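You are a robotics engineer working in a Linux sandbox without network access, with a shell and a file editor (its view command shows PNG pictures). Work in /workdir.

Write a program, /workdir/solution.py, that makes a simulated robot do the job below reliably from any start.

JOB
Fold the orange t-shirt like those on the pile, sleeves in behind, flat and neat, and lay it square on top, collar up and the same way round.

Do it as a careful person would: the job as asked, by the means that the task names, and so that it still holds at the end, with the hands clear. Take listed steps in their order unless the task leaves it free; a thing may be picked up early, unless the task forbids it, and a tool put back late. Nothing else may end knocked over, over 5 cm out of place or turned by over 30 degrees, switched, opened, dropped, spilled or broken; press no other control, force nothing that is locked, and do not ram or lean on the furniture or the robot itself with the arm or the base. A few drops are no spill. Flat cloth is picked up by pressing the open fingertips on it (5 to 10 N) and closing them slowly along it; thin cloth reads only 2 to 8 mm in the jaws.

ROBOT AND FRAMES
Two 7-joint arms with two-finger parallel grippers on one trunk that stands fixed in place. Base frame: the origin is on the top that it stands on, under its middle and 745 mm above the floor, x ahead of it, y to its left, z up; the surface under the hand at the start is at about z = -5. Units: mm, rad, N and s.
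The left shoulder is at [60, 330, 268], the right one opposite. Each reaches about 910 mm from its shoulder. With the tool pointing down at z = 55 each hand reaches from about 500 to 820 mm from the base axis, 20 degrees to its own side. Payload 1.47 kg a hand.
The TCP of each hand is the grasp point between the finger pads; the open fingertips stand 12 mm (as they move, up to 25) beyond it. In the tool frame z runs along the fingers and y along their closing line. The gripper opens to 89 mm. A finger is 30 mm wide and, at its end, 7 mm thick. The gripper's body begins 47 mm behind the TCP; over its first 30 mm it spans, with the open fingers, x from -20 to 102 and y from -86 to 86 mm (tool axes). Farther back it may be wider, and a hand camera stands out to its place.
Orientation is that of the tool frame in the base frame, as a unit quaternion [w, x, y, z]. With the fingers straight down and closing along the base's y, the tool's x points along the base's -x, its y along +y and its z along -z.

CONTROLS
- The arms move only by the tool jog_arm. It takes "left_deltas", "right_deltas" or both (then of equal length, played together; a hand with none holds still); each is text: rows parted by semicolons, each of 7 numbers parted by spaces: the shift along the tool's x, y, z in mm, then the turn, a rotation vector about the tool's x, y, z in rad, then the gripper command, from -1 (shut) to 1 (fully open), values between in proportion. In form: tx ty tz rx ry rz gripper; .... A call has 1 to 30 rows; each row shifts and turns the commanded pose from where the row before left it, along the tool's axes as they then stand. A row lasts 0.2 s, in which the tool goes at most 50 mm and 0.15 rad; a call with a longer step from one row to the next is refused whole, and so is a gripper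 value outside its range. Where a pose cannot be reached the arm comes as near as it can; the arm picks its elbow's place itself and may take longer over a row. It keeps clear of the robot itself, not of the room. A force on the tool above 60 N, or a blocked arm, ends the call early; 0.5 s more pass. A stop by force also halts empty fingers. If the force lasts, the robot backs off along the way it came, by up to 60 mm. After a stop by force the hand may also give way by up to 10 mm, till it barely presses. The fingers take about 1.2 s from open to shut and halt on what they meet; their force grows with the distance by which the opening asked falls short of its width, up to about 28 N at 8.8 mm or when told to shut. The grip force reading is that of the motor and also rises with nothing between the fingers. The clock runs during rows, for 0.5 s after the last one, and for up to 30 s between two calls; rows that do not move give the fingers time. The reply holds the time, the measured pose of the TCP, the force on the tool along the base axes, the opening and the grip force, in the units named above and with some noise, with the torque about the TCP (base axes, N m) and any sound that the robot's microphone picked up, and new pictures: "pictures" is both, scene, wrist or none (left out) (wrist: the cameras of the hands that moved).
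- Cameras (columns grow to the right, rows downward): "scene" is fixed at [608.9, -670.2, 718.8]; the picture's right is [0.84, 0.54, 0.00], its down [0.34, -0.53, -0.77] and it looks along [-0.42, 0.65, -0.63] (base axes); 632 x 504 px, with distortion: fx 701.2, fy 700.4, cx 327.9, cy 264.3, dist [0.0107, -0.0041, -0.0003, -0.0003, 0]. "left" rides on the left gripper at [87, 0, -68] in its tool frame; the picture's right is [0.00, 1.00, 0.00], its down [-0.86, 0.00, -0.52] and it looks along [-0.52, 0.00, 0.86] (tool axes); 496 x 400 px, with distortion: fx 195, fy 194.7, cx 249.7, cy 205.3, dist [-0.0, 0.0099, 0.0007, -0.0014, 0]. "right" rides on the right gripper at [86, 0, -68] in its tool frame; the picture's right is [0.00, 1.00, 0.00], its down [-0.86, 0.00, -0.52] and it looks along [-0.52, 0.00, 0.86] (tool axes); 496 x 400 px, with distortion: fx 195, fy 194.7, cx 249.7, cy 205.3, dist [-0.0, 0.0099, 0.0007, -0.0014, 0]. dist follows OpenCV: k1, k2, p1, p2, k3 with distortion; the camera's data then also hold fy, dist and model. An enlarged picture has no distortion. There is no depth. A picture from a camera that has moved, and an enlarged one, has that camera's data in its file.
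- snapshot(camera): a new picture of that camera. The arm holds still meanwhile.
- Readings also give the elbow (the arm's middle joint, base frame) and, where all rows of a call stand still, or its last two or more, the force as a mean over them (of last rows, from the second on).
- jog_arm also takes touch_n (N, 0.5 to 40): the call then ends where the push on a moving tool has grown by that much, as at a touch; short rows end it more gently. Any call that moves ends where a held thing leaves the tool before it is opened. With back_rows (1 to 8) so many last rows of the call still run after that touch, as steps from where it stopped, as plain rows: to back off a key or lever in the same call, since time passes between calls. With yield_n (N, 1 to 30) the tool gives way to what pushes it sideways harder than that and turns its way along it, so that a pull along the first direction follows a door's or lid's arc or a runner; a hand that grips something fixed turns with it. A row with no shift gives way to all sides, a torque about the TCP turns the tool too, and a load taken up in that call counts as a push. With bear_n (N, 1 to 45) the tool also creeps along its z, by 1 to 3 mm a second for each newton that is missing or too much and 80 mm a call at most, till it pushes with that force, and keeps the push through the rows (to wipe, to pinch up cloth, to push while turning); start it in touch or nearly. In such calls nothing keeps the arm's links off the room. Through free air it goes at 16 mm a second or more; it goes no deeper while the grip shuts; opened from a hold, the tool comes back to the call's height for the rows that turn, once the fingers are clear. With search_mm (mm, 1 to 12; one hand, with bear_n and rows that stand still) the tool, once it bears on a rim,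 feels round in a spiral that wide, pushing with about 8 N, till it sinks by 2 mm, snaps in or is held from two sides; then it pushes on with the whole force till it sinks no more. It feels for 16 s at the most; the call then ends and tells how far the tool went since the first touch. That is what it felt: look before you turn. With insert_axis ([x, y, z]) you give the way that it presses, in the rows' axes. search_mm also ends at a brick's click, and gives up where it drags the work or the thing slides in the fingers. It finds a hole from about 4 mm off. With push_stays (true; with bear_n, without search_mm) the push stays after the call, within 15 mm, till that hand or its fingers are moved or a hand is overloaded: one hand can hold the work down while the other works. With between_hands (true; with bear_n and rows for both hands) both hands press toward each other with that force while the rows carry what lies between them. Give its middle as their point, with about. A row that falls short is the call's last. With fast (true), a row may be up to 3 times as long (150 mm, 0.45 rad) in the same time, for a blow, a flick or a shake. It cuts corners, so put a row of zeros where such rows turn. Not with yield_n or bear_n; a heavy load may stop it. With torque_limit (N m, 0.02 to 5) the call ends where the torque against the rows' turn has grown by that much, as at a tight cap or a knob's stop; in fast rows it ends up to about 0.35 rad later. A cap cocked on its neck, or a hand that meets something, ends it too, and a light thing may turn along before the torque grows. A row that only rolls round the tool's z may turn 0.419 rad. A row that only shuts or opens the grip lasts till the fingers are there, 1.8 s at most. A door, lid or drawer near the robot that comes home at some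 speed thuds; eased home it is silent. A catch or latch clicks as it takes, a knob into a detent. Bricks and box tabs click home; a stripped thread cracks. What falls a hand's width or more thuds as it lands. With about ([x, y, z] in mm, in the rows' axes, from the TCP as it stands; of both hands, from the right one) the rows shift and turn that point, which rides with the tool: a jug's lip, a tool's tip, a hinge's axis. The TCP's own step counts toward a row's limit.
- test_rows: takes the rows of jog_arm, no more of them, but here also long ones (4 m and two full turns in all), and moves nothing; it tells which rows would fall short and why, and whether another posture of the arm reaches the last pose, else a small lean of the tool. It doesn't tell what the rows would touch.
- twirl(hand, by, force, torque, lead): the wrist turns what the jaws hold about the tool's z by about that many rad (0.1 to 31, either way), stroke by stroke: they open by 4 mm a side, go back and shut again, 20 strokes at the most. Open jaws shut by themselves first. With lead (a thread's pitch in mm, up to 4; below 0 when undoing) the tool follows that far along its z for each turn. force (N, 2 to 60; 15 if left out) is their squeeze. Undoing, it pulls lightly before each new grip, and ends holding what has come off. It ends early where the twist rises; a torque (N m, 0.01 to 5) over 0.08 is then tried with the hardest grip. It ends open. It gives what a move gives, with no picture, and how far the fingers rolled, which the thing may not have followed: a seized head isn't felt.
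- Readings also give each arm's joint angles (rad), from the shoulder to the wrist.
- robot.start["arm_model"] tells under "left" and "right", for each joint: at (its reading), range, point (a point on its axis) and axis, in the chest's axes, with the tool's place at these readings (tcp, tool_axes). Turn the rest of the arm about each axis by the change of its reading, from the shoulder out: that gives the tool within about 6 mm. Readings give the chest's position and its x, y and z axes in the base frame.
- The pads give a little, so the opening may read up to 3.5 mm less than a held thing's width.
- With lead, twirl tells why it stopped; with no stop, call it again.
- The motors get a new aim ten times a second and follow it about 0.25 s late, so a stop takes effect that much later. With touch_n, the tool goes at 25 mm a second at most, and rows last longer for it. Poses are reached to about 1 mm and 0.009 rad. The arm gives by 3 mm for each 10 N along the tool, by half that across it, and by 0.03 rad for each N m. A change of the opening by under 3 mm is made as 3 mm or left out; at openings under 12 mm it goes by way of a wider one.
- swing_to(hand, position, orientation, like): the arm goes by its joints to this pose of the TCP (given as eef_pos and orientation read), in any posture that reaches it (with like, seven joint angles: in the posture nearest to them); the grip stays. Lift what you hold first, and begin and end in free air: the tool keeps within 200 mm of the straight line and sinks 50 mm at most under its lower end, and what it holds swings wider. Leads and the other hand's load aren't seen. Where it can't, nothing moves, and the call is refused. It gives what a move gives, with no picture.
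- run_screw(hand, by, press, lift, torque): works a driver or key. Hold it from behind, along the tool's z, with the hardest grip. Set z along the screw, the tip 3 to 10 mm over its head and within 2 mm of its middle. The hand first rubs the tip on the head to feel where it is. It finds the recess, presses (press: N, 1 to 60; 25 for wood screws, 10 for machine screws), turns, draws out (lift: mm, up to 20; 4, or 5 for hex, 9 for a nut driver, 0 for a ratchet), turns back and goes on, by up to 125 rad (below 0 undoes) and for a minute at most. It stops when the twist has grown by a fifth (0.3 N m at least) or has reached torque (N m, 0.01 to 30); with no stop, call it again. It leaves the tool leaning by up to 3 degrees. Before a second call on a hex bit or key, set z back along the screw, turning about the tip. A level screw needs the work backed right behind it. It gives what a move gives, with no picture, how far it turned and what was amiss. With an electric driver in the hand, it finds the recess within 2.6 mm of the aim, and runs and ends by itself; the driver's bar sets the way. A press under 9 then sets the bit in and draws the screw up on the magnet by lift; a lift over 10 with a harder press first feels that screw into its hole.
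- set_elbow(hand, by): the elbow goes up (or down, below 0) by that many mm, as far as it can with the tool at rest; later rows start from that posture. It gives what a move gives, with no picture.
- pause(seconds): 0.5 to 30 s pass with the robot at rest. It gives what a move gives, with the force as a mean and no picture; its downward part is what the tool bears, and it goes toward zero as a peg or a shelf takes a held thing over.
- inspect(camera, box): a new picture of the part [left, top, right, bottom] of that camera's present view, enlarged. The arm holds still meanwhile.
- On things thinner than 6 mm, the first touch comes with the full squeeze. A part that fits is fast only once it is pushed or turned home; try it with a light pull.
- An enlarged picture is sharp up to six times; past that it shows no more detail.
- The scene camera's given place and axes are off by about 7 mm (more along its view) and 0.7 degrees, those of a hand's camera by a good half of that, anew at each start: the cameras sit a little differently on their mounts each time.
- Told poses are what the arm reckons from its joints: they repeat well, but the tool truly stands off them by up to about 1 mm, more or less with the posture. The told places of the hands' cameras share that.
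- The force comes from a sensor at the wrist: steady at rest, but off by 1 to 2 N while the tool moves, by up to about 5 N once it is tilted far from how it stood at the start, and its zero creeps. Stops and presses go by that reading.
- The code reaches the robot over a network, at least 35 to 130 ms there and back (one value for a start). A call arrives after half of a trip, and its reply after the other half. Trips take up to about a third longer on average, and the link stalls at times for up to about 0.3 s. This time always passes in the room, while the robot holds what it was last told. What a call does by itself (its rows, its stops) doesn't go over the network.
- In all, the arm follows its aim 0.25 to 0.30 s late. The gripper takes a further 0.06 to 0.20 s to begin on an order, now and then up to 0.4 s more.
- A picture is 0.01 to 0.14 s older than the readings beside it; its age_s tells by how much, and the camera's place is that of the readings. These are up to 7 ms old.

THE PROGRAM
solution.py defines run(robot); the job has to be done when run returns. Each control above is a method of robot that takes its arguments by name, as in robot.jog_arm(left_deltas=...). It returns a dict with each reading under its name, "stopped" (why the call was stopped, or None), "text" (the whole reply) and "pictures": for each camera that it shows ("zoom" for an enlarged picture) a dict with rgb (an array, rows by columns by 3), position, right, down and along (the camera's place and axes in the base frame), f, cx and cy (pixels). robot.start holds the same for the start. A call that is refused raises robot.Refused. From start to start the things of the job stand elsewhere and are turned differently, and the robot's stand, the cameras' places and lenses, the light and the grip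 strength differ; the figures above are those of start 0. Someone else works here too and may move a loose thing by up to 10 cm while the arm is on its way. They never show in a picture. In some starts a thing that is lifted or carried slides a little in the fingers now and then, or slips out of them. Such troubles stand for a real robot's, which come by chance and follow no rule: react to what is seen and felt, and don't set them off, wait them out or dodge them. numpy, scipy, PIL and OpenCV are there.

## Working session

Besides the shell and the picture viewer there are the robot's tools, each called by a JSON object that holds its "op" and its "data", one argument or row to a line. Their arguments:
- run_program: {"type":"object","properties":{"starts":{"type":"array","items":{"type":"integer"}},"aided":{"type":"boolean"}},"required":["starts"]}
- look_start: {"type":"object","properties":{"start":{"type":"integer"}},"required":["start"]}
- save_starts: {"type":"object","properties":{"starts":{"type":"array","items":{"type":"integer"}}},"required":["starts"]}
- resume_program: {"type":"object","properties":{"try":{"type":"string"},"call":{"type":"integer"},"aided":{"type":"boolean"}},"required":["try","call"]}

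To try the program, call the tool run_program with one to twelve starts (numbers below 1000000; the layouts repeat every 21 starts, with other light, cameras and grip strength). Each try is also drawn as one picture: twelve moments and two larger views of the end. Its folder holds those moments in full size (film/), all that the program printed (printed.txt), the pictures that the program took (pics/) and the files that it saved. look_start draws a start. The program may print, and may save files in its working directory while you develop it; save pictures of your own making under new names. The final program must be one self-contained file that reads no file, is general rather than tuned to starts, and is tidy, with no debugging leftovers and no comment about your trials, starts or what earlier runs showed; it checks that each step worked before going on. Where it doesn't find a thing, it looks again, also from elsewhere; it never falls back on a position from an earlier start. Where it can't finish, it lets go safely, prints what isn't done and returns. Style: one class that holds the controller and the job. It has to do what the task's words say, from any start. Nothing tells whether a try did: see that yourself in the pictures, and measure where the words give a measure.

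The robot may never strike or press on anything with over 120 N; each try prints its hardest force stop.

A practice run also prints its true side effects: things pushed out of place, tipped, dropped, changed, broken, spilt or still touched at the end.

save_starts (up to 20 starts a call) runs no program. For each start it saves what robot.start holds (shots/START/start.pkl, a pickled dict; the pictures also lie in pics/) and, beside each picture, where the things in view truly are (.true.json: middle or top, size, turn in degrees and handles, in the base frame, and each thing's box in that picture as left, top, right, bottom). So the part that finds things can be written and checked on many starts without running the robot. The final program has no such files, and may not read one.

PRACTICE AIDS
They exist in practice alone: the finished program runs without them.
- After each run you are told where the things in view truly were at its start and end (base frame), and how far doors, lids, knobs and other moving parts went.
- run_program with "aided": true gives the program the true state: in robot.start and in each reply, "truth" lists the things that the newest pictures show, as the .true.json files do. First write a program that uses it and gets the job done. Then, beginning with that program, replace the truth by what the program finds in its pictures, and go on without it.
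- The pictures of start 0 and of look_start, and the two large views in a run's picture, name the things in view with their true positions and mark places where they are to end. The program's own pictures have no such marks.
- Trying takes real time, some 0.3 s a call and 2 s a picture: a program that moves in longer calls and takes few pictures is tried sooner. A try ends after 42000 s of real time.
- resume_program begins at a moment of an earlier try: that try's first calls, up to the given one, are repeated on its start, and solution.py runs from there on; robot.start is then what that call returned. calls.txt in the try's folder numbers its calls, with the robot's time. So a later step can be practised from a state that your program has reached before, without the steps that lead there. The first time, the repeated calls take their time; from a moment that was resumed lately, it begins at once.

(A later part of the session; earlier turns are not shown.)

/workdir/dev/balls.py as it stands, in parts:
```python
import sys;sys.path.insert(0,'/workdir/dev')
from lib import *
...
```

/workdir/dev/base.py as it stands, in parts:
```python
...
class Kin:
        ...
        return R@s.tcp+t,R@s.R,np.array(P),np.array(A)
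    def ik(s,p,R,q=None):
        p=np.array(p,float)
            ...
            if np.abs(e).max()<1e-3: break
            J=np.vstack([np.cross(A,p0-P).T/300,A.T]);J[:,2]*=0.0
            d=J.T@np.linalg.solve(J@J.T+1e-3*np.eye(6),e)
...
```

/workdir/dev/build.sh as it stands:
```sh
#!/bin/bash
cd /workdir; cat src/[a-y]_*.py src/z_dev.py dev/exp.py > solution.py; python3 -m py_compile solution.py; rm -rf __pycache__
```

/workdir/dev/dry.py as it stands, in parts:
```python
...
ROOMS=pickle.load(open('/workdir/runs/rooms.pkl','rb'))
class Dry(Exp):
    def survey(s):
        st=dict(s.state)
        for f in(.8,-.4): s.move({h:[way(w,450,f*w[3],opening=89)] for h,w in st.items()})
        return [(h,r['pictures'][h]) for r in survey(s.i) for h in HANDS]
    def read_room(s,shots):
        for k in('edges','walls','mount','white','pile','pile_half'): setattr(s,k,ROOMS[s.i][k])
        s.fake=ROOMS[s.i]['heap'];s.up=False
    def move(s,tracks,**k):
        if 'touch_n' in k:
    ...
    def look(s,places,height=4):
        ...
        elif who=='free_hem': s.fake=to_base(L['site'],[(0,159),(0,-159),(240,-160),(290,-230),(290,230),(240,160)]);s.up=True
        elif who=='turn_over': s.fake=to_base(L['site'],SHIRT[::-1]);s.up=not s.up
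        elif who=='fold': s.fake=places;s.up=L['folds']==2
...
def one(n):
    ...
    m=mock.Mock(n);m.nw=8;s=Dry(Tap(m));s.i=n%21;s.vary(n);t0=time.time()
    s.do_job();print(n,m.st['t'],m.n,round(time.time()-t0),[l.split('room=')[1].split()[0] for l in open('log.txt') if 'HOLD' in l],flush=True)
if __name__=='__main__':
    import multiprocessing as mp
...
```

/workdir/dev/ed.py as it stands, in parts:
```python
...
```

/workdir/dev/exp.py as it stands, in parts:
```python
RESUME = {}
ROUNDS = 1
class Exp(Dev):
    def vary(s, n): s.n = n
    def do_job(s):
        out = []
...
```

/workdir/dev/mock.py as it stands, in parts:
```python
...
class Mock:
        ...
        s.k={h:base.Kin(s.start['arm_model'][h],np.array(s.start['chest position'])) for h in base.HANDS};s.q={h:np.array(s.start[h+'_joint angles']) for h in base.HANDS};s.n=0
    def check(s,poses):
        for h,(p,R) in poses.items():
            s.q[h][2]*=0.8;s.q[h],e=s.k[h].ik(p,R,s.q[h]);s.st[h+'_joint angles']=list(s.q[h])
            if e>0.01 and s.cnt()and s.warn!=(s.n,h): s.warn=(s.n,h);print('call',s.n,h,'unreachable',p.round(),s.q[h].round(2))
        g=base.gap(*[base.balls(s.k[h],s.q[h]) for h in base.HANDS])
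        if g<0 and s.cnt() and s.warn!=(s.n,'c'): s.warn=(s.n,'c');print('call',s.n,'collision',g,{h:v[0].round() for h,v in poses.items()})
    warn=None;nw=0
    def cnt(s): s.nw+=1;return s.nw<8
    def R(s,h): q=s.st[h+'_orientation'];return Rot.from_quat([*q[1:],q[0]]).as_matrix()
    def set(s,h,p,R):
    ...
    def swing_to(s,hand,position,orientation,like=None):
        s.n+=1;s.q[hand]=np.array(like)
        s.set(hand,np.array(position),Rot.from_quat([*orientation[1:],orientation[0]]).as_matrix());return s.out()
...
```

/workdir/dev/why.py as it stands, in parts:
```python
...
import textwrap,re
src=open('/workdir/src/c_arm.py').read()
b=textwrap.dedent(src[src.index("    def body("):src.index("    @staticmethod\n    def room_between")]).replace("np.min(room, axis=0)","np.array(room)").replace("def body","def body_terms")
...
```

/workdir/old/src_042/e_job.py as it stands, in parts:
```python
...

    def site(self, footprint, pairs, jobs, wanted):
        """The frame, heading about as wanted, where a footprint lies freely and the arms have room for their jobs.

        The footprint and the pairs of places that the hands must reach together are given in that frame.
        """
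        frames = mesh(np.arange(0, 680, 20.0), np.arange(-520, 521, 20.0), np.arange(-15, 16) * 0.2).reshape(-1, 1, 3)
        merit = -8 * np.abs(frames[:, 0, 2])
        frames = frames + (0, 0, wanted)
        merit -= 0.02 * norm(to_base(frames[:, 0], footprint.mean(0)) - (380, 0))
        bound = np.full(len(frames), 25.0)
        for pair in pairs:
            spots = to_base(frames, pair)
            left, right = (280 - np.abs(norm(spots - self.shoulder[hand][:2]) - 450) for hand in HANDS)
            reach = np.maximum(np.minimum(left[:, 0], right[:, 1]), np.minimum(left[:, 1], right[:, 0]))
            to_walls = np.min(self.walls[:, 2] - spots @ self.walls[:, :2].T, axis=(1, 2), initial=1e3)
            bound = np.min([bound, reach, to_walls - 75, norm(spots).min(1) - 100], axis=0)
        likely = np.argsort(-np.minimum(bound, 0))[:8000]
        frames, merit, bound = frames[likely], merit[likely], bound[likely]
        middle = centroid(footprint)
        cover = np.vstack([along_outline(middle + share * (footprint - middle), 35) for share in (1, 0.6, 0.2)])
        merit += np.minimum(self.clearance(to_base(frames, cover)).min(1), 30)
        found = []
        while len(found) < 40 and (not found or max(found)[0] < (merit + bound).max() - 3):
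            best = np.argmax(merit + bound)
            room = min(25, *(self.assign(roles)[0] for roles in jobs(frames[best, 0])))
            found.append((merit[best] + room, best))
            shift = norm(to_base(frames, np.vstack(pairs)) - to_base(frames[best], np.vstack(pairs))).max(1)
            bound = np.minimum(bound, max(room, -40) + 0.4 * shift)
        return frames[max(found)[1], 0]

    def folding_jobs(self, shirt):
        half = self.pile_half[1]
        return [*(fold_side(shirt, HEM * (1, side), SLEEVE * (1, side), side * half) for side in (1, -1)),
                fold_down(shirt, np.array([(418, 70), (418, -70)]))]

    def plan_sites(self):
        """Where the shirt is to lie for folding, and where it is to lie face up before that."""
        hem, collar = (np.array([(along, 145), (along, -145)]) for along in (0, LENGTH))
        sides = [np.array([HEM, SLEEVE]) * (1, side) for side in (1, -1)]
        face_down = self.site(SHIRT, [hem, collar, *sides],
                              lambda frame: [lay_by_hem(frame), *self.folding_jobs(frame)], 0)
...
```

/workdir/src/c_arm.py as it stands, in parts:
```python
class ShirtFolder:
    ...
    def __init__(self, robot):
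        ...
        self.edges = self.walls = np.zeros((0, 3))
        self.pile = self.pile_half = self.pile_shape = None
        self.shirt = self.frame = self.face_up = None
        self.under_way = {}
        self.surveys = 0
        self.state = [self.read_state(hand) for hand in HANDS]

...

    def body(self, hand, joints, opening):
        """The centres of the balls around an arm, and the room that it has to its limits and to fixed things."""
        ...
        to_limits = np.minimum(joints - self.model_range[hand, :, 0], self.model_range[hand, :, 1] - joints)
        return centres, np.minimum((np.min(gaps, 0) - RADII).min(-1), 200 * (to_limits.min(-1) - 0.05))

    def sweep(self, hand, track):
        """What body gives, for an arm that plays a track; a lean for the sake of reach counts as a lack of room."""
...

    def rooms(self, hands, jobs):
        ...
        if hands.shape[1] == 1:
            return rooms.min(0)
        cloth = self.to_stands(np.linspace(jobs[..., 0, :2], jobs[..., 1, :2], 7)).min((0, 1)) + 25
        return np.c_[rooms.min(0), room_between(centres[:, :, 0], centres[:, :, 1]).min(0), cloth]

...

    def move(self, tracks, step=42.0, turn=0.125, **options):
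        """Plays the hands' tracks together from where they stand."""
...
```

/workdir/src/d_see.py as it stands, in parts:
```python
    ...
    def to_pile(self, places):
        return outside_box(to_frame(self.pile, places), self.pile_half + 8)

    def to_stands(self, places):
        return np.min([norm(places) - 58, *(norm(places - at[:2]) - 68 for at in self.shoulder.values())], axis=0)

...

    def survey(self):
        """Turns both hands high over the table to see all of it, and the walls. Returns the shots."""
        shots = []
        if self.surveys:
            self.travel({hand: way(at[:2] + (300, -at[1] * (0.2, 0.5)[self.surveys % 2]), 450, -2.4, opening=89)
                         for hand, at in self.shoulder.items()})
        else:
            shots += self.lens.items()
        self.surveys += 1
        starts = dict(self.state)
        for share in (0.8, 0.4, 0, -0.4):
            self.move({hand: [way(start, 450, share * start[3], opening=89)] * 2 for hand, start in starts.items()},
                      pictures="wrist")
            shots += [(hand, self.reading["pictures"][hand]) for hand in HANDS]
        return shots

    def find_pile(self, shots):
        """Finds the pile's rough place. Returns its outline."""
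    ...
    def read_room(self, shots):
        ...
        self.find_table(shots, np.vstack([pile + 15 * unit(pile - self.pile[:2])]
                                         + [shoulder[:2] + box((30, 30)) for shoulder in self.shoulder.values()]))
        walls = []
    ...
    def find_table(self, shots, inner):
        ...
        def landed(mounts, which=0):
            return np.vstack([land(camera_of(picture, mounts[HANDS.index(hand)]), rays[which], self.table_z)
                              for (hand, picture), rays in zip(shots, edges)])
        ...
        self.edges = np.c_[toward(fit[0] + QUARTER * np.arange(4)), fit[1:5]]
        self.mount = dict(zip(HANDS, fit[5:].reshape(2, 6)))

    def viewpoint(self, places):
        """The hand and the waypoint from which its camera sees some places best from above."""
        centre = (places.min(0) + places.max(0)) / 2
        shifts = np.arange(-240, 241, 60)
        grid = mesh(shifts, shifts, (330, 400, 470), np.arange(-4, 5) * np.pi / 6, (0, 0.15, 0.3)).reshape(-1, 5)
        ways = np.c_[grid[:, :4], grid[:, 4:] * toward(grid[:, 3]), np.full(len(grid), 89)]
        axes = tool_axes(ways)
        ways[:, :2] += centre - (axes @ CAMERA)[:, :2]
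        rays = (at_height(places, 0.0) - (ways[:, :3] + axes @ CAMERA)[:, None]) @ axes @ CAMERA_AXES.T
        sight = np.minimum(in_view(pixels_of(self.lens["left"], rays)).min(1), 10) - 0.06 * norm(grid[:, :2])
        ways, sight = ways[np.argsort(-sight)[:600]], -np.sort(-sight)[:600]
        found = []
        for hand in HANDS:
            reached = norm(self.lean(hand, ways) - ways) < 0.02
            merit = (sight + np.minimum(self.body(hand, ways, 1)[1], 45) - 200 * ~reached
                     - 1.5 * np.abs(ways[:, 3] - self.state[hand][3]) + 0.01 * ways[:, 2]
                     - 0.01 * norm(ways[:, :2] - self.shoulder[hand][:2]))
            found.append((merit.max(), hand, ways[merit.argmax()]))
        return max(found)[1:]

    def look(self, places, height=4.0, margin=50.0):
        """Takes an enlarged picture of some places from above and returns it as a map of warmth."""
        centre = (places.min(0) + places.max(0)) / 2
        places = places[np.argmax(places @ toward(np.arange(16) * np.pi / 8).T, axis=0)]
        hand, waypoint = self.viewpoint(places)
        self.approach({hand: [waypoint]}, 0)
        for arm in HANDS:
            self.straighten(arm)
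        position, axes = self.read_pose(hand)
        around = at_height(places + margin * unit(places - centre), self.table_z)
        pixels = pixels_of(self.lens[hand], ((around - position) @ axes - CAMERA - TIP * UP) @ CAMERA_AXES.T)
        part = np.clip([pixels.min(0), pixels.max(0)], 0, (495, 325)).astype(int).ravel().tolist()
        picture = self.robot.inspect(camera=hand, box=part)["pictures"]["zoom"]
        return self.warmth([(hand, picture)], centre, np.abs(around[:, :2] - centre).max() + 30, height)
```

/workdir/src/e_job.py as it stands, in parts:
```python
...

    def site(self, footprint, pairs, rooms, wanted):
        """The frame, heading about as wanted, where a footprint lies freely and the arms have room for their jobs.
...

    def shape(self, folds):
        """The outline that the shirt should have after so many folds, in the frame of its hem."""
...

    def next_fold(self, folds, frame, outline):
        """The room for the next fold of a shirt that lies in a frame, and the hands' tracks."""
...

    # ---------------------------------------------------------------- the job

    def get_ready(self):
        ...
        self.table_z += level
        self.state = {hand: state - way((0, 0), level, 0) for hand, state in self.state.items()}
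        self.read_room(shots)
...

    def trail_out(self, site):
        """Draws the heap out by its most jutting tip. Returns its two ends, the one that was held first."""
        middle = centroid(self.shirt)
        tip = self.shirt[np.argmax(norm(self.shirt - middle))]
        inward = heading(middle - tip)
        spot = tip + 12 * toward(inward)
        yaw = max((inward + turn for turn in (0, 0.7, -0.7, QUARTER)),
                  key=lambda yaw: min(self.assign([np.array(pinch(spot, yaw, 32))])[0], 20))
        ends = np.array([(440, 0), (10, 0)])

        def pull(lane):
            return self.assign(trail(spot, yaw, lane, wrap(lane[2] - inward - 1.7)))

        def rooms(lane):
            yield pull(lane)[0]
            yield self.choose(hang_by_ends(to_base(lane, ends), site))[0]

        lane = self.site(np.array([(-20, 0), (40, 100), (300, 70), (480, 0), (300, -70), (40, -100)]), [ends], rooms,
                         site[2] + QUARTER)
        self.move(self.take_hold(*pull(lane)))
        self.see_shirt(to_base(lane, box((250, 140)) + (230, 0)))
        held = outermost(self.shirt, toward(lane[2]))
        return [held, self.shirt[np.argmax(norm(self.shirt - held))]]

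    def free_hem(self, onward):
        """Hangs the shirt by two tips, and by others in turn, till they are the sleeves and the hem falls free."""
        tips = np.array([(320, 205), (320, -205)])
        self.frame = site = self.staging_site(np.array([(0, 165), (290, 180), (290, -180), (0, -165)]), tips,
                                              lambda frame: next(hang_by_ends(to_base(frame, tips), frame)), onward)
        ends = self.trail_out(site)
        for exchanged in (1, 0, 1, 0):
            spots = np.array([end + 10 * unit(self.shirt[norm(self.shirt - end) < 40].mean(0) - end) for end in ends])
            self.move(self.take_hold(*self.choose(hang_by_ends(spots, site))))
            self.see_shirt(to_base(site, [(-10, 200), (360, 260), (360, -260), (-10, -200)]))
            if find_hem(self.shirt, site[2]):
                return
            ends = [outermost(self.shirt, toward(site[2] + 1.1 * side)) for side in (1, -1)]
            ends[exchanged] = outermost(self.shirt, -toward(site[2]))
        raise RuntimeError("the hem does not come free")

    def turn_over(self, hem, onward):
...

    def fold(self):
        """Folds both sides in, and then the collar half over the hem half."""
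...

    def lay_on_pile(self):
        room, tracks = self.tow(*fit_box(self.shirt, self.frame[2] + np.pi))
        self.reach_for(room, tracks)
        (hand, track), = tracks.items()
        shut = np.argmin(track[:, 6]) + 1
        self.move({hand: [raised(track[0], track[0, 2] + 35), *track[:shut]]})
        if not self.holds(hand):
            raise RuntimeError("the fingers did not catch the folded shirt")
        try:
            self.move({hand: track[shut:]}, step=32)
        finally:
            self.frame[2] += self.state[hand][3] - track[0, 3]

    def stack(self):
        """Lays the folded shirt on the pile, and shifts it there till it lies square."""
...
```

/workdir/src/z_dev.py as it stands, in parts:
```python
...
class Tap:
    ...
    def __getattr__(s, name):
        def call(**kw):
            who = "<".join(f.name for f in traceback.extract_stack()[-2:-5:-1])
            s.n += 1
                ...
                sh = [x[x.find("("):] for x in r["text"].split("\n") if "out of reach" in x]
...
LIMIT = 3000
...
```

```bash
cd /workdir && cat > /tmp/e1.py <<'EOF'
import sys;sys.path.insert(0,'/workdir/dev')
from ed import *
D='src/d_see.py'
sub(D,"for at in self.shoulder.values())","for at in self.shoulder)")
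sub(D,"for shoulder in self.shoulder.values()]","for shoulder in self.shoulder]")
sub(D,"mounts[HANDS.index(hand)]","mounts[hand]")
sub(D,"self.mount = dict(zip(HANDS, fit[5:].reshape(2, 6)))","self.mount = fit[5:].reshape(2, 6)")
span(D,"    def survey(","    def find_pile(",'''    def survey(self):
        """Turns both hands high over the table to see all of it, and the walls. Returns the shots."""
        shots = []
        if self.pile is None:
            shots += enumerate(self.lens)
        else:
            inward = self.random.uniform(0.1, 0.4)
            self.travel([way(at[:2] + (300, -inward * at[1]), 450, -2.4, opening=89) for at in self.shoulder])
        starts = list(self.state)
        for share in (0.8, 0.4, 0, -0.4):
            self.move({hand: [way(start, 450, share * np.copysign(np.pi, start[3]), opening=89)] * 2
                       for hand, start in enumerate(starts)}, pictures="wrist")
            shots += [(hand, self.reading["pictures"][NAMES[hand]]) for hand in HANDS]
        return shots

''')
span(D,"    def viewpoint(",None,'''    def viewpoint(self, places):
        """The hand and the waypoint from which its camera sees some places best from above."""
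        centre = (places.min(0) + places.max(0)) / 2
        shifts = np.arange(-240, 241, 60)
        grid = mesh(shifts, shifts, (330, 400, 470), np.arange(-4, 5) * np.pi / 6, (0, 0.15, 0.3)).reshape(-1, 5)
        ways = opened(np.c_[grid[:, :4], grid[:, 4:] * toward(grid[:, 3]), np.zeros((len(grid), 2))], 89)
        axes = tool_axes(ways)
        ways[:, :2] += centre - (axes @ CAMERA)[:, :2]
        rays = (at_height(places, 0.0) - (ways[:, :3] + axes @ CAMERA)[:, None]) @ axes @ CAMERA_AXES.T
        sight = np.minimum(in_view(pixels_of(self.lens[0], rays)).min(1), 10) - 0.06 * norm(grid[:, :2])
        ways, sight = ways[np.argsort(-sight)[:900]], -np.sort(-sight)[:900]
        found = []
        for hand in HANDS:
            merit = (sight - cramp(self.sweep(hand, ways[None])[1][0] - 15) - 400 * norm(self.lean(hand, ways) - ways)
                     - 1.5 * np.abs(ways[:, 3] - self.state[hand][3]) + 0.01 * ways[:, 2]
                     - 0.01 * norm(ways[:, :2] - self.shoulder[hand, :2]))
            found.append((merit.max(), hand, ways[merit.argmax()]))
        return max(found)[1:]

    def look(self, places, height=4.0, margin=50.0):
        """Takes an enlarged picture of some places from above and returns it as a map of warmth."""
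        centre = (places.min(0) + places.max(0)) / 2
        places = places[np.argmax(places @ toward(np.arange(16) * np.pi / 8).T, axis=0)]
        hand, waypoint = self.viewpoint(places)
        self.approach({hand: waypoint[None]})
        position, axes = self.read_pose(hand)
        around = at_height(places + margin * unit(places - centre), self.table_z)
        pixels = pixels_of(self.lens[hand], ((around - position) @ axes - CAMERA - TIP * UP) @ CAMERA_AXES.T)
        part = np.clip([pixels.min(0), pixels.max(0)], 0, (495, 325)).astype(int).ravel().tolist()
        picture = self.robot.inspect(camera=NAMES[hand], box=part)["pictures"]["zoom"]
        return self.warmth([(hand, picture)], centre, np.abs(around[:, :2] - centre).max() + 30, height)

''')
sub('src/c_arm.py',"        self.surveys = 0\n","")
E='src/e_job.py'
span(E,"    def site(","    def shape(",'''    def site(self, footprint, pairs, jobs, wanted):
        """The cost and the frame of the place where a footprint lies freely and the arms have room for their jobs.

        The footprint and the pairs of places that the hands must reach together are given in that frame, which
        should head as wanted. Each job is given as a function of the frame, and its leeway.
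        """
        frames = mesh(np.arange(0, 680, 20.0), np.arange(-520, 521, 20.0), np.arange(-20, 22) * 0.15).reshape(-1, 1, 3)
        cost = 5 * np.abs(frames[:, 0, 2])
        frames = frames + (0, 0, wanted)
        cost += 0.02 * norm(to_base(frames[:, 0], footprint.mean(0)) - (380, 0))
        cost -= np.minimum(self.clearance(to_base(frames, footprint)).min(1), 0)
        room = np.full(len(frames), 25.0)
        for pair in pairs:
            spots = to_base(frames, pair)
            left, right = (280 - np.abs(norm(spots - shoulder[:2]) - 450) for shoulder in self.shoulder)
            reach = np.maximum(np.minimum(left[:, 0], right[:, 1]), np.minimum(left[:, 1], right[:, 0]))
            to_walls = np.min(self.walls[:, 2] - spots @ self.walls[:, :2].T, axis=(1, 2), initial=1e3)
            room = np.min([room, reach, to_walls - 60, norm(spots).min(1) - 85], axis=0)
        likely = np.argsort(cost + cramp(room))[:6000]
        frames, cost, least = frames[likely, 0], cost[likely], cramp(room[likely])
        middle = centroid(footprint)
        cover = np.vstack([along_outline(middle + share * (footprint - middle), 35) for share in (1, 0.6, 0.2)])
        cost += np.maximum(30 - self.clearance(to_base(frames[:, None], cover)).min(1), 0)
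        spots, guess = to_base(frames[:, None], np.vstack(pairs)), least
        tried, apart, total = [], [], np.full(len(frames), np.inf)
        for spacing in (150, 130, 110, 90, 70, 50, 30, 15):
            batch, hope = [], np.where(np.isinf(total), cost + guess, np.inf)
            while len(batch) < 24 and hope.min() < total.min() - 3:
                batch.append(hope.argmin())
                apart.append(norm(spots - spots[batch[-1]]).max(1))
                hope[apart[-1] < spacing] = np.inf
            tried += batch
            total[batch] = cost[batch]
            for job, leeway in jobs:
                batch = [index for index in batch if total[index] < total.min() + 250]
                if batch:
                    total[batch] += [plan[0] for plan in self.assign([job(frames[index]) for index in batch], leeway)]
            weights = (np.array(apart) + 5) ** -6
            strain = np.sqrt(total - cost)[tried] @ weights / weights.sum(0)
            guess = np.maximum(least, np.maximum(strain - (0.03 + spacing / 2500) * np.min(apart, axis=0), 0) ** 2)
        return total.min(), frames[total.argmin()]

''')
span(E,"    def next_fold(","    # ---------------------------------------------------------------- the job",'''    def next_fold(self, folds, outline):
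        """The job that makes the next fold in a shirt of some outline, in the frame of its hem, and its leeway."""
        if folds == 2:
            return fold_down(outline), 0.6
        return fold_side(outline, (1, -1)[folds] * (self.pile_half[1] - 4)), 1.0

    def folding_site(self, arrival):
        """The cost and the frame of the best place to fold the shirt; arrival gives the job that lays it in a frame."""
        folds = [self.next_fold(count, self.shape(count)) for count in range(3)]
        jobs = [(arrival, 1.0)] + [(lambda frame, job=job: placed(frame, job), leeway) for job, leeway in folds]
        pairs = [CORNERS, CORNERS + (LENGTH + 50, 0), np.array([HEM, SLEEVE]), np.array([HEM, SLEEVE]) * (1, -1)]
        return self.site(SHIRT, pairs, jobs, self.pile[2] + np.pi)

    def staging_site(self, footprint, pair, arrival, onward):
        """The cost and the frame of the best place to lay the shirt face up, to be turned over onto the onward site."""
        jobs = [arrival, (lambda frame: hang_by_hem(frame, to_base(frame, CORNERS), onward, True), 0.7)]
        return self.site(footprint, [CORNERS, pair], jobs, onward[2] + np.pi)

    def tow_routes(self, packet, half, side, turn):
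        """Ways to tow the folded shirt onto the pile by one side: the cost, and the shirt's frames on the way."""
        share = np.linspace(0, 1, 11)[:, None]
        blend = np.hstack([(1 - share) ** 3, 3 * share * (1 - share) ** 2, 3 * share ** 2 * (1 - share), share ** 3])
        out, tail = side * QUARTER, np.array([(along, -side * half[1]) for along in (-half[0], 0, half[0])])
        bends = [np.zeros(2)] + [length * toward(angle) for length in (120, 260) for angle in (0, 1.2, -1.2, 2.2, -2.2)]
        for pull, push, run_up in itertools.product(bends, bends, (0, 70)):
            first, last = to_base(packet, tail[1]), to_base(self.pile, tail[1] - (0, side * (6 + run_up)))
            path = blend @ [first, first + turned(pull, packet[2] + out), last - turned(push, self.pile[2] + out), last]
            angles = packet[2] + turn * np.r_[share[:, 0], 1]
            path = np.vstack([path, last + run_up * toward(self.pile[2] + out)])
            frames = np.c_[path - turned(tail[1], angles), angles]
            tails = to_base(frames[:, None], tail)
            steps = turned(np.diff(tails, axis=0), -(angles[1:, None] + angles[:-1, None]) / 2 - out)
            near = self.to_pile(tails).min(1) < 30
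            cover = to_base(frames[1:, None], along_outline(box((half[0], 70)) + tail[1] + (0, 70 * side), 50))
            cost = (-2 * min(self.to_stands(cover).min() - 15, self.on_table(tails[1:]).min() + 15, 0)
                    - 0.5 * np.minimum(steps[..., 0], 0).sum() + 0.02 * np.abs(steps).sum()
                    + np.abs(steps[..., 1]).mean(1) @ (0.05 + 0.6 * near[1:]) + abs(turn) * (5 + 40 * near.mean()))
            yield cost, frames, np.clip(1 - self.to_pile(tails).min(1) / 70, 0, 1)

    def tow(self, packet, half):
        """The best plan to tow the folded shirt onto the pile."""
        found, least = [], wrap(self.pile[2] - packet[2])
        points, step_up = to_frame(packet, self.shirt), way((0, 0), self.pile_height + 2, 0)
        for side, turn in itertools.product((1, -1), (least, least - np.copysign(2 * np.pi, least))):
            edge = (side * points[np.abs(points[:, 0] - 10) < 15, 1]).max()
            grip, lift = scoop(side, edge), hoist(side, edge)
            first = placed(packet, np.vstack([grip, lift[:-1]])) + self.on_pile(packet[:2]) * step_up
            last = placed(np.r_[to_base(self.pile, (0, 7 * side)), packet[2] + turn], np.vstack([lift[-2::-1], grip[::-1]]))
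            routes = sorted(self.tow_routes(packet, half, side, turn), key=lambda route: route[0])[:30]
            jobs = [np.vstack([first, *(placed(frame, lift[-1]) + share * step_up for frame, share in zip(*route[1:])),
                               last + step_up])[:, None] for route in routes]
            found += [(route[0] + 2 * cost, room, tracks) for route, (cost, room, tracks) in zip(routes, self.assign(jobs, 0))]
        return min(found, key=lambda plan: plan[0])

    # ---------------------------------------------------------------- handling cloth

    def on_pile(self, place):
        return self.to_pile(place) < -10

    def reach_for(self, plan):
        """Brings the hands over the places where a plan begins. Returns their tracks."""
        _, room, tracks = plan
        if room < -8:
            raise RuntimeError("the arms have no room for the next step")
        self.approach(tracks)
        self.under_way = tracks
        return tracks

    def take_hold(self, job, leeway):
        """Pinches the cloth where a job begins. Returns the rest of each hand's track."""
        job[:3, :, 2] += self.pile_height * self.on_pile(job[0, :, :2])
        tracks = self.reach_for(self.assign([job], leeway)[0])
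        empty = list(tracks)
        for wider in (0, 12, 26):
            spots = {hand: tracks[hand][1] + way((0, 0), 0, 0, opening=wider) for hand in empty}
            self.move({hand: [raised(spot, spot[2] + 25), spot] for hand, spot in spots.items()}, step=30)
            self.move({hand: [spot] * 4 + [opened(spot, 0)] for hand, spot in spots.items()}, bear_n=7)
            empty = [hand for hand in tracks if not self.holds(hand)]
            if not empty:
                return {hand: track[2:] for hand, track in tracks.items()}
            self.move({hand: [opened(self.state[hand], 26)] for hand in empty})
        raise RuntimeError("the fingers did not catch the cloth")

    def holds(self, hand):
        return 1.4 < self.read(hand, "opening") < 18

    def let_go(self):
        """Lays what the hands hold back by the way that they came, opens them and lifts them clear."""
        def try_move(tracks):
            try:
                self.move(tracks)
            except RuntimeError as trouble:
                print(f"While letting go: {trouble}.")

        if any(self.holds(hand) for hand in self.under_way):
            ways = {hand: subdivide(track[2:], 4) for hand, track in self.under_way.items()}
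            nearest = np.argmin(sum(norm(ways[hand][:, :3] - self.state[hand][:3]) for hand in ways))
            try_move({hand: opened(ways[hand][max(nearest - 1, 0)::-1], self.state[hand][6]) for hand in ways})
        self.under_way = {}
        try_move({hand: [opened(state, max(state[6], 40))] for hand, state in enumerate(self.state)})
        try_move({hand: [raised(state, HOVER + self.pile_height)] for hand, state in enumerate(self.state)})

    def attempt(self, step, *arguments):
        """Runs a step, and lets go safely if it fails. Tells whether it went through."""
        try:
            step(*arguments)
            return True
        except RuntimeError as trouble:
            print(f"Trouble in {step.__name__}: {trouble}.")
            self.let_go()
            return False

''')
sub(E,"self.state = {hand: state - way((0, 0), level, 0) for hand, state in self.state.items()}","self.state = [self.read_state(hand) for hand in HANDS]")
span(E,"    def trail_out(","    def fold(self)",'''    def trail_out(self, site):
        """Draws the heap out by its most jutting tip. Returns its two ends, the one that was held first."""
        middle = centroid(self.shirt)
        tip = self.shirt[np.argmax(norm(self.shirt - middle))]
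        inward = heading(middle - tip)
        spot, ends = tip + 12 * toward(inward), np.array([(440, 0), (10, 0)])
        jobs = [(lambda frame: hang_by_ends(to_base(frame, ends), site), 2.0), (lambda frame: trail(spot, inward, frame), 2.5)]
        footprint = np.array([(-20, 0), (40, 100), (300, 70), (480, 0), (300, -70), (40, -100)])
        _, lane = self.site(footprint, [ends], jobs, site[2] + QUARTER)
        self.move(self.take_hold(trail(spot, inward, lane), 2.5))
        self.see_shirt(to_base(lane, box((250, 140)) + (230, 0)))
        held = outermost(self.shirt, toward(lane[2]))
        return [held, self.shirt[np.argmax(norm(self.shirt - held))]]

    def free_hem(self, onward):
        """Hangs the shirt by two tips, and by others in turn, till they are the sleeves and the hem falls free."""
        tips, footprint = np.array([(320, 205), (320, -205)]), np.array([(0, 180), (290, 180), (290, -180), (0, -180)])
        _, site = self.staging_site(footprint, tips, (lambda frame: hang_by_ends(to_base(frame, tips), frame), 2.0), onward)
        self.frame, ends = site, self.trail_out(site)
        for exchanged in (1, 0, 1, 0):
            spots = np.array([end + 10 * unit(self.shirt[norm(self.shirt - end) < 40].mean(0) - end) for end in ends])
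            self.move(self.take_hold(hang_by_ends(spots, site), 2.5))
            self.see_shirt(to_base(site, [(-10, 200), (360, 260), (360, -260), (-10, -200)]))
            if find_hem(self.shirt, site[2]):
                self.face_up = True
                return
            ends = [outermost(self.shirt, toward(site[2] + 1.1 * side)) for side in (1, -1)]
            ends[exchanged] = outermost(self.shirt, -toward(site[2]))
        raise RuntimeError("the hem does not come free")

    def turn_over(self, hem, onward, onward_cost):
        """Lifts the shirt by its hem, shakes the sleeves down and lays it out: face down if it can, else face up."""
        cost, flip = np.inf, True
        if self.face_up:
            cost, site = self.folding_site(lambda frame: hang_by_hem(*hem, frame, True))
        if cost > onward_cost + 50:
            arrival = (lambda frame: hang_by_hem(*hem, frame, not self.face_up), 1.0)
            detour, stage = self.staging_site(SHIRT, CORNERS + (LENGTH + 50, 0), arrival, onward)
            if cost > onward_cost + detour + 20:
                site, flip = stage, not self.face_up
        tracks = self.take_hold(hang_by_hem(*hem, site, flip), 1.0)
        self.frame = site
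        self.move({hand: track[:-7] for hand, track in tracks.items()})
        self.move({hand: [track[-8] - way((0, 0), 70, 0), track[-8]] * 3 for hand, track in tracks.items()},
                  step=130, turn=0.38, fast=True)
        self.move({hand: track[-7:] for hand, track in tracks.items()})
        self.see_shirt(to_base(site, SHIRT))

    def spread(self):
        """Brings the shirt to lie flat on its face."""
        cost, onward = self.folding_site(lay_by_hem)
        self.see_shirt(self.shirt, 8)
        failures = 0
        for _ in range(8):
            hem = self.frame is not None and failures < 2 and find_hem(self.shirt, self.frame[2])
            if self.attempt(self.turn_over, hem, onward, cost) if hem else self.attempt(self.free_hem, onward):
                failures = 0
                if hem and self.lies_as(0):
                    return
            else:
                failures += 1
                self.see_shirt(self.shirt, 8)
        raise RuntimeError("the shirt does not come to lie flat on its face")

    def fold_once(self, folds):
        job, leeway = self.next_fold(folds, to_frame(self.frame, self.shirt))
        self.move(self.take_hold(placed(self.frame, job), leeway), step=35)

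''')
span(E,"    def lay_on_pile(","    def stack(",'''    def lay_on_pile(self):
        (hand, track), = self.reach_for(self.tow(*fit_box(self.shirt, self.frame[2] + np.pi))).items()
        shut = np.argmin(track[:, 6]) + 1
        self.move({hand: track[1:shut]})
        if not self.holds(hand):
            raise RuntimeError("the fingers did not catch the folded shirt")
        try:
            self.move({hand: track[shut:]}, step=32)
        finally:
            self.frame[2] += self.state[hand][3] - track[0, 3]

''')
EOF
python3 /tmp/e1.py; grep -n "hang_by_hem" -A12 old/src_043/b_cloth.py | head -40; grep -n "def lay_by_hem" -A8 old/src_043/b_cloth.py; grep -n "def hang_by_ends" -A14 old/src_043/b_cloth.py; grep -n "def trail" -A10 old/src_043/b_cloth.py
```

```text
79:def hang_by_hem(hem, corners, site):
80-    """Peels the shirt off the table by its hem and lays it down at a site on its other face."""
81-    spots = corners + turned([(2, -14), (2, 14)], hem[2])
82-    yaw = hem[2] + QUARTER
83-    tracks = []
84-    for spot, lay in zip(spots, lay_by_hem(site, norm(spots[0] - spots[1]) / 2 - 1)[::-1]):
85-        lay[:, 3] = yaw + wrap(site[2] - hem[2] + np.pi)
86-        tracks.append(np.vstack([*pinch(spot, yaw, 30), way(spot + 150 * toward(hem[2]), 465, yaw), lay]))
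87-    return tracks
88-
89-
90-def fold_over(place, end, yaw, opening, height, tilt):
91-    """Takes the cloth's edge at a place and carries it over in an arch."""
72:def lay_by_hem(site, half=145.0):
73-    """Lays down the shirt that hangs from its hem, collar first, and draws it on a little to unroll the collar."""
74-    lay = [[way((LENGTH + 65, across), 470, QUARTER), way((LENGTH + 50, across), 425, QUARTER),
75-            way((150, across), 75, QUARTER), way((10, across), 14, QUARTER, (0.5, 0))] for across in (half, -half)]
76-    return [placed(site, track + release(track[-1], (-15, 0))) for track in lay]
77-
78-
79-def hang_by_hem(hem, corners, site):
80-    """Peels the shirt off the table by its hem and lays it down at a site on its other face."""
58:def hang_by_ends(ends, site):
59-    """Variants of lifting the shirt by both ends, the left one first, and laying its hem at a site's origin."""
60-    for (left, right), twist in itertools.product((ends, ends[::-1]), (0, 0.7, -0.7)):
61-        yaw, half = heading(left - right), 0.48 * norm(left - right)
62-        turn = wrap(QUARTER, yaw - site[2])
63-        tracks = []
64-        for end, side in ((left, 1), (right, -1)):
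65-            lay = [way((along, side * half), height, turn + twist)
66-                   for along, height in ((10, 400), (-20, 350), (220, 50), (320, 14))]
67-            tracks.append(np.vstack([*pinch(end, yaw + twist, 28), way(end, 150, yaw + twist),
68-                                     placed(site, lay + release(lay[-1], (0, 0), 40))]))
69-        yield tracks
70-
71-
72-def lay_by_hem(site, half=145.0):
51:def trail(place, yaw, lane, turn):
52-    """Lifts the shirt by one spot, turns it and trails it out along a lane, so that its far end comes first."""
53-    lay = [way((along, 0), height, yaw + turn - lane[2])
54-           for along, height in ((140, 530), (40, 420), (260, 130), (400, 55), (450, 14))]
55-    return [np.vstack([*pinch(place, yaw, 28), way(place, 200, yaw), placed(lane, lay + release(lay[-1], (20, 0), 32))])]
56-
57-
58-def hang_by_ends(ends, site):
59-    """Variants of lifting the shirt by both ends, the left one first, and laying its hem at a site's origin."""
60-    for (left, right), twist in itertools.product((ends, ends[::-1]), (0, 0.7, -0.7)):
61-        yaw, half = heading(left - right), 0.48 * norm(left - right)
```

```bash
cd /workdir && cat > /tmp/e2.py <<'EOF'
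import sys;sys.path.insert(0,'/workdir/dev')
from ed import *
sub('src/d_see.py',"if self.pile is None:","if self.reading is self.robot.start:")
sub('src/c_arm.py',"""        self.pile = self.pile_half = self.pile_shape = None
        self.shirt = self.frame = self.face_up = None
""","""        self.pile = self.pile_half = self.pile_shape = None
        self.shirt = self.frame = self.face_up = None
""")
sub('src/d_see.py',"""        return outside_box(to_frame(self.pile, places), self.pile_half + 8)
""","""        if self.pile is None:
            return np.full(places.shape[:-1], np.inf)
        return outside_box(to_frame(self.pile, places), self.pile_half + 8)
""")
Z='src/z_dev.py'
span(Z,'''                s.log(f"  {who} {''','''            return r
        return call''','''                s.log(f"  {who} {'STOP '+r['stopped'] if r['stopped'] else ''} " + " | ".join(f"{f(r[h+'_eef_pos'])} o={r[h+'_opening']} F={f(r[h+'_contact_force'])} q={' '.join(f'{x:.1f}' for x in r[h+'_joint angles'])}" for h in NAMES) + (f" SHORT {sh}" if sh else ""))
''')
sub(Z,'''traceback.extract_stack()[-2:-5:-1])''','''traceback.extract_stack()[-2:-9:-1] if f.name not in ("command", "logged", "attempt"))[:40]''')
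span(Z,"    def reach_for(","    def lies_as(",'''    def reach_for(s, plan):
        s.robot.log(f"HOLD room={plan[1]:.0f} cost={plan[0]:.0f} " + " ".join(f"{h}:{np.round(v[0,:2]).tolist()} yaw={v[0,3]:.1f} tilt={norm(v[0,4:6]):.2f},{norm(v[-1,4:6]):.2f} j3={v[0,7]:.1f}" for h, v in plan[2].items()))
        return super().reach_for(plan)
    def site(s, *a):
        t0 = time.time(); out = super().site(*a); s.lastsite = out[1]
        s.robot.log(f"SITE {sys._getframe(1).f_code.co_name} cost={out[0]:.0f} {out[1].round(2)} {time.time()-t0:.0f}s"); return out
    def swing(s, hand, w):
        t = s.robot.last.get("t"); ok = super().swing(hand, w); d = np.abs(s.read(hand, "joint angles") - s.posture(hand, w)).max()
        if ok and d > 0.1: s.robot.log(f"POSTURE off by {d:.2f} wanted {s.posture(hand, w).round(1)}")
        return ok
    def command(s, control, **kw):
        try: super().command(control, **kw)
        finally:
            B = [s.body(h, s.read(h, "joint angles"), s.state[h][6]) for h in HANDS]; r = [B[0][1], B[1][1], room_between(B[0][0], B[1][0])]
            if min(r) < 0: s.robot.log(f"TIGHT {np.round(r)}")
''')
sub(Z,'''{h: pickle.load(open("/workdir/shots/0/start.pkl", "rb"))["pictures"][h] for h in HANDS}''','''[pickle.load(open("/workdir/shots/0/start.pkl", "rb"))["pictures"][h] for h in NAMES]''')
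sub(Z,"LIMIT = 3000","LIMIT = 4200")
M='dev/mock.py'
span(M,"    def check(","    def R(s,h)",'''    def check(s,poses):
        for h,(p,R) in poses.items():
            s.q[h],e=s.k[h].ik(p,R,s.q[h],1.0);s.st[h+'_joint angles']=list(s.q[h])
            if e>0.01 and s.warn!=(s.n,h): s.warn=(s.n,h);print('call',s.n,h,'unreachable',p.round(),s.q[h].round(2))
        s.path.append([s.n,*s.q['left'],*s.q['right'],s.st['left_opening'],s.st['right_opening']])
    warn=None
''')
sub(M,";s.n=0\n",";s.n=0;s.path=[]\n")
sub(M,"s.n+=1;s.q[hand]=np.array(like)","""s.n+=1
        for q in np.linspace(s.q[hand],like,20): s.q[hand]=q;s.check({})
        s.check({hand:(np.array(position),Rot.from_quat([*orientation[1:],orientation[0]]).as_matrix())});s.st['t']=round(s.st['t']+2,1)""")
sub('dev/base.py',"def ik(s,p,R,q=None):","def ik(s,p,R,q=None,w=0.0):")
sub('dev/base.py',"J[:,2]*=0.0","J[:,2]*=w")
Y='dev/dry.py'
span(Y,"    def survey(","    def move(",'''    def survey(s):
        super().survey()
        return [(h,r['pictures'][NAMES[h]]) for r in survey(s.i) for h in HANDS]
    def read_room(s,shots):
        for k in('edges','walls','pile','pile_half'): setattr(s,k,ROOMS[s.i][k])
        for k in('mount','white'): setattr(s,k,np.array([ROOMS[s.i][k][h] for h in NAMES]))
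        s.fake=ROOMS[s.i]['heap'];s.up=False
''')
span(Y,"    def site(","    def look(","")
sub(Y,"s.up=not s.up","s.up=s.up!=L['flip']")
span(Y,"    s.do_job();print","if __name__",'''    s.do_job();P=np.array(m.path);B=[s.body(h,P[:,1+7*h:8+7*h],P[:,15+h]) for h in HANDS];r=np.array([B[0][1],B[1][1],room_between(B[0][0],B[1][0])])
    print(n,'t',m.st['t'],'calls',m.n,'cpu',round(time.time()-t0),'rooms',*[l.split('room=')[1].split()[0]+'/'+l.split('cost=')[1].split()[0] for l in open('log.txt') if 'HOLD' in l],'sites',*[l.split('cost=')[1].split()[0] for l in open('log.txt') if 'SITE' in l],'least',r.min(1).round(),P[r.argmin(1),0],flush=True)
''')
open('/workdir/dev/exp.py','w').write('''RESUME = {}
ROUNDS = 1
class Exp(Dev):
    def vary(s, n): pass
''')
EOF
python3 /tmp/e2.py; dev/build.sh; time python3 dev/dry.py 4 1 2>&1 | tail -30
```

```text
Done: the orange shirt lies folded on the pile.
4 t 181.2 calls 87 cpu 28 rooms 51/0 21/1 21/3 28/0 17/4 7/29 15/206 sites 44 3 1 48 least [19. 15.  6.] [74. 83. 74.]
Trouble in lay_on_pile: the arms have no room for the next step.
Trouble in fold_and_stack: the folded shirt came undone.
Not done: the orange shirt does not lie neatly folded on the pile.
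1 t 158.1 calls 84 cpu 30 rooms 33/2 23/4 -2/47 11/31 18/5 1/33 -30/293 sites 147 40 12 145 least [-4. 18. 22.] [48. 67. 74.]
real	0m30.915s
user	0m52.564s
sys	0m5.459s
```

```bash
cd /workdir && cat > dev/why.py <<'EOF'
import textwrap
_src=open('/workdir/src/c_arm.py').read()
_b=textwrap.dedent(_src[_src.index("    def body("):_src.index("    def sweep(")])
_b=_b[:_b.index("    return centres,")].replace("def body","def body_terms")+"    return centres,[g-RADII for g in gaps],200*(to_limits-.05)\n"
exec(_b)
def why(s,tr):
    hands=np.array(list(tr));job=np.stack(list(tr.values()),1);got={}
    def body(h,j,o): got['t']=body_terms(s,h,j,o);got['q']=j;return got['t'][0],np.full(j.shape[:-1],999.)
    s.body=body;_,lean=s.sweep(hands,job);del s.body
    c,gaps,lim=got['t'];T=len(c);o=[]
    for n,g in zip(['table','own','other','foot','bracket','mast']+['wall']*len(s.walls)+['lim','lean'],gaps+[lim,lean[...,None]]):
        for i,h in enumerate(hands):
            t,b=np.unravel_index(g[:,i].argmin(),g[:,i].shape);o.append((g[:,i].min(),f"{'LR'[h]}:{n}{b}@{t}/{T}"))
    if len(hands)==2:
        g=norm(c[:,0,:,None]-c[:,1,None])-RADII[:,None]-RADII;k=np.unravel_index(g.argmin(),g.shape);o.append((g.min(),f"arms{k[1]}-{k[2]}@{k[0]}/{T}"))
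        o.append((s.to_stands(np.linspace(job[:,0,:2],job[:,1,:2],7)).min()+25,'cloth'))
    return " ".join(f"{n}={v:.0f}" for v,n in sorted(o)[:4] if v<20)
EOF
python3 - <<'EOF'
import sys;sys.path.insert(0,'/workdir/dev')
from ed import *
sub('dev/dry.py',"class Dry(Exp):\n","exec(open('/workdir/dev/why.py').read())\nclass Dry(Exp):\n    def reach_for(s,plan):\n        if plan[0]>25: s.robot.log('WHY '+sys._getframe(2).f_code.co_name+' '+why(s,plan[2]))\n        return super().reach_for(plan)\n")
EOF
time python3 dev/dry.py 2>&1 | grep -v "^Done" | tail -50
```

```text
1 t 158.1 calls 84 cpu 31 rooms 33/2 23/4 -2/47 11/31 18/5 1/33 -30/293 sites 147 40 12 145 least [-4. 18. 22.] [48. 67. 74.]
Trouble in fold_and_stack: there is no free way for the arms.
Not done: the orange shirt does not lie neatly folded on the pile.
2 t 128.5 calls 65 cpu 31 rooms 27/0 33/0 21/6 21/5 sites 55 33 3 72 least [-216.   31.   23.] [47. 49. 60.]
3 t 181.7 calls 90 cpu 32 rooms 18/11 24/0 11/18 8/33 19/4 19/5 5/96 sites 224 36 16 159 least [7. 5. 9.] [55. 87. 88.]
4 t 181.2 calls 87 cpu 27 rooms 51/0 21/1 21/3 28/0 17/4 7/29 15/206 sites 44 3 1 48 least [19. 15.  6.] [74. 83. 74.]
5 t 167.7 calls 84 cpu 30 rooms 21/5 3/39 19/11 14/12 10/14 15/9 16/46 sites 188 73 47 189 least [ 10. -14.  13.] [64. 33. 73.]
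7 t 170.1 calls 85 cpu 27 rooms 51/0 37/2 20/3 19/2 17/9 4/29 56/62 sites 106 21 6 110 least [22. 20.  4.] [46. 55. 74.]
Trouble in free_hem: there is no free way for the arms.
Trouble in free_hem: there is no free way for the arms.
Trouble in free_hem: there is no free way for the arms.
Trouble in free_hem: there is no free way for the arms.
Trouble in free_hem: there is no free way for the arms.
Trouble in free_hem: there is no free way for the arms.
Trouble in free_hem: there is no free way for the arms.
Trouble in free_hem: there is no free way for the arms.
Trouble in fold_and_stack: the shirt does not come to lie flat on its face.
Not done: the orange shirt does not lie neatly folded on the pile.
6 t 55.0 calls 54 cpu 75 rooms 51/0 51/0 51/0 51/0 51/0 51/0 51/0 51/0 sites 102 29 2 26 0 34 2 33 3 28 0 31 0 27 0 27 0 least [44. 75. 62.] [ 6. 16. 20.]
Trouble in turn_over: there is no free way for the arms.
Trouble in turn_over: there is no free way for the arms.
Trouble in lay_on_pile: the arms have no room for the next step.
Trouble in fold_and_stack: the folded shirt came undone.
Not done: the orange shirt does not lie neatly folded on the pile.
8 t 267.0 calls 136 cpu 58 rooms 51/0 23/2 14/8 6/25 17/7 3/23 15/16 6/29 17/7 18/7 -27/267 sites 111 27 8 89 67 68 57 68 least [  8.  13. -56.] [106. 105.  98.]
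call 66 right unreachable [ 443. -162.  130.] [ 3.    0.22 -2.44  2.81  0.65 -0.03 -1.91]
9 t 173.3 calls 87 cpu 29 rooms 51/0 26/0 23/2 20/2 30/0 7/28 18/43 sites 45 5 1 49 least [15. -0.  6.] [55. 66. 76.]
Trouble in lay_on_pile: the arms have no room for the next step.
Trouble in fold_and_stack: the folded shirt came undone.
Not done: the orange shirt does not lie neatly folded on the pile.
10 t 171.0 calls 91 cpu 25 rooms 50/0 11/10 17/6 25/2 42/0 5/27 -15/216 sites 88 38 10 68 least [23. 13.  4.] [54. 43. 83.]
11 t 176.1 calls 89 cpu 33 rooms 22/2 15/7 24/1 25/3 6/25 1/34 47/62 sites 98 20 8 111 least [ -0.  -3. -10.] [59. 66. 28.]
Trouble in fold_and_stack: there is no free way for the arms.
Not done: the orange shirt does not lie neatly folded on the pile.
12 t 136.2 calls 70 cpu 24 rooms 44/0 20/1 15/26 14/15 21/4 sites 246 47 6 228 least [14. 11. 22.] [54. 42. 54.]
13 t 170.1 calls 85 cpu 33 rooms 22/5 24/1 8/20 10/19 18/9 13/21 7/88 sites 128 9 11 114 least [ 7. 12. 20.] [82. 44. 42.]
call 78 right unreachable [412. 101. 163.] [ 3.   -0.92 -1.84  1.62 -0.62  1.32  2.61]
14 t 184.5 calls 90 cpu 39 rooms 24/5 7/15 24/2 24/10 -4/53 0/65 46/174 sites 208 82 24 319 140 least [-134.   -4.    7.] [48. 65. 76.]
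Trouble in fold_and_stack: there is no free way for the arms.
Not done: the orange shirt does not lie neatly folded on the pile.
15 t 135.6 calls 71 cpu 27 rooms 36/0 22/2 12/29 22/1 7/20 sites 149 22 9 195 least [-208.    6.   24.] [ 7. 44. 55.]
Trouble in fold_and_stack: there is no free way for the arms.
Not done: the orange shirt does not lie neatly folded on the pile.
16 t 152.7 calls 80 cpu 31 rooms 49/0 21/2 23/5 17/6 22/4 18/6 sites 57 16 4 35 least [27. 21. 20.] [67. 74. 37.]
Trouble in lay_on_pile: the arms have no room for the next step.
Trouble in fold_and_stack: the folded shirt came undone.
Not done: the orange shirt does not lie neatly folded on the pile.
17 t 156.0 calls 84 cpu 23 rooms 32/0 31/1 20/2 22/1 20/1 19/4 -14/151 sites 20 5 2 42 least [10. 19. 26.] [ 4. 48. 75.]
18 t 192.9 calls 95 cpu 29 rooms 51/0 30/0 9/18 25/0 23/0 7/39 1/195 sites 91 41 3 92 least [0. 7. 8.] [49. 24. 79.]
19 t 184.9 calls 91 cpu 30 rooms 32/0 22/1 16/10 15/9 18/5 22/3 18/207 sites 203 34 5 218 least [15. 15. 16.] [58. 42. 88.]
real	5m38.609s
user	10m1.416s
sys	0m51.384s
```

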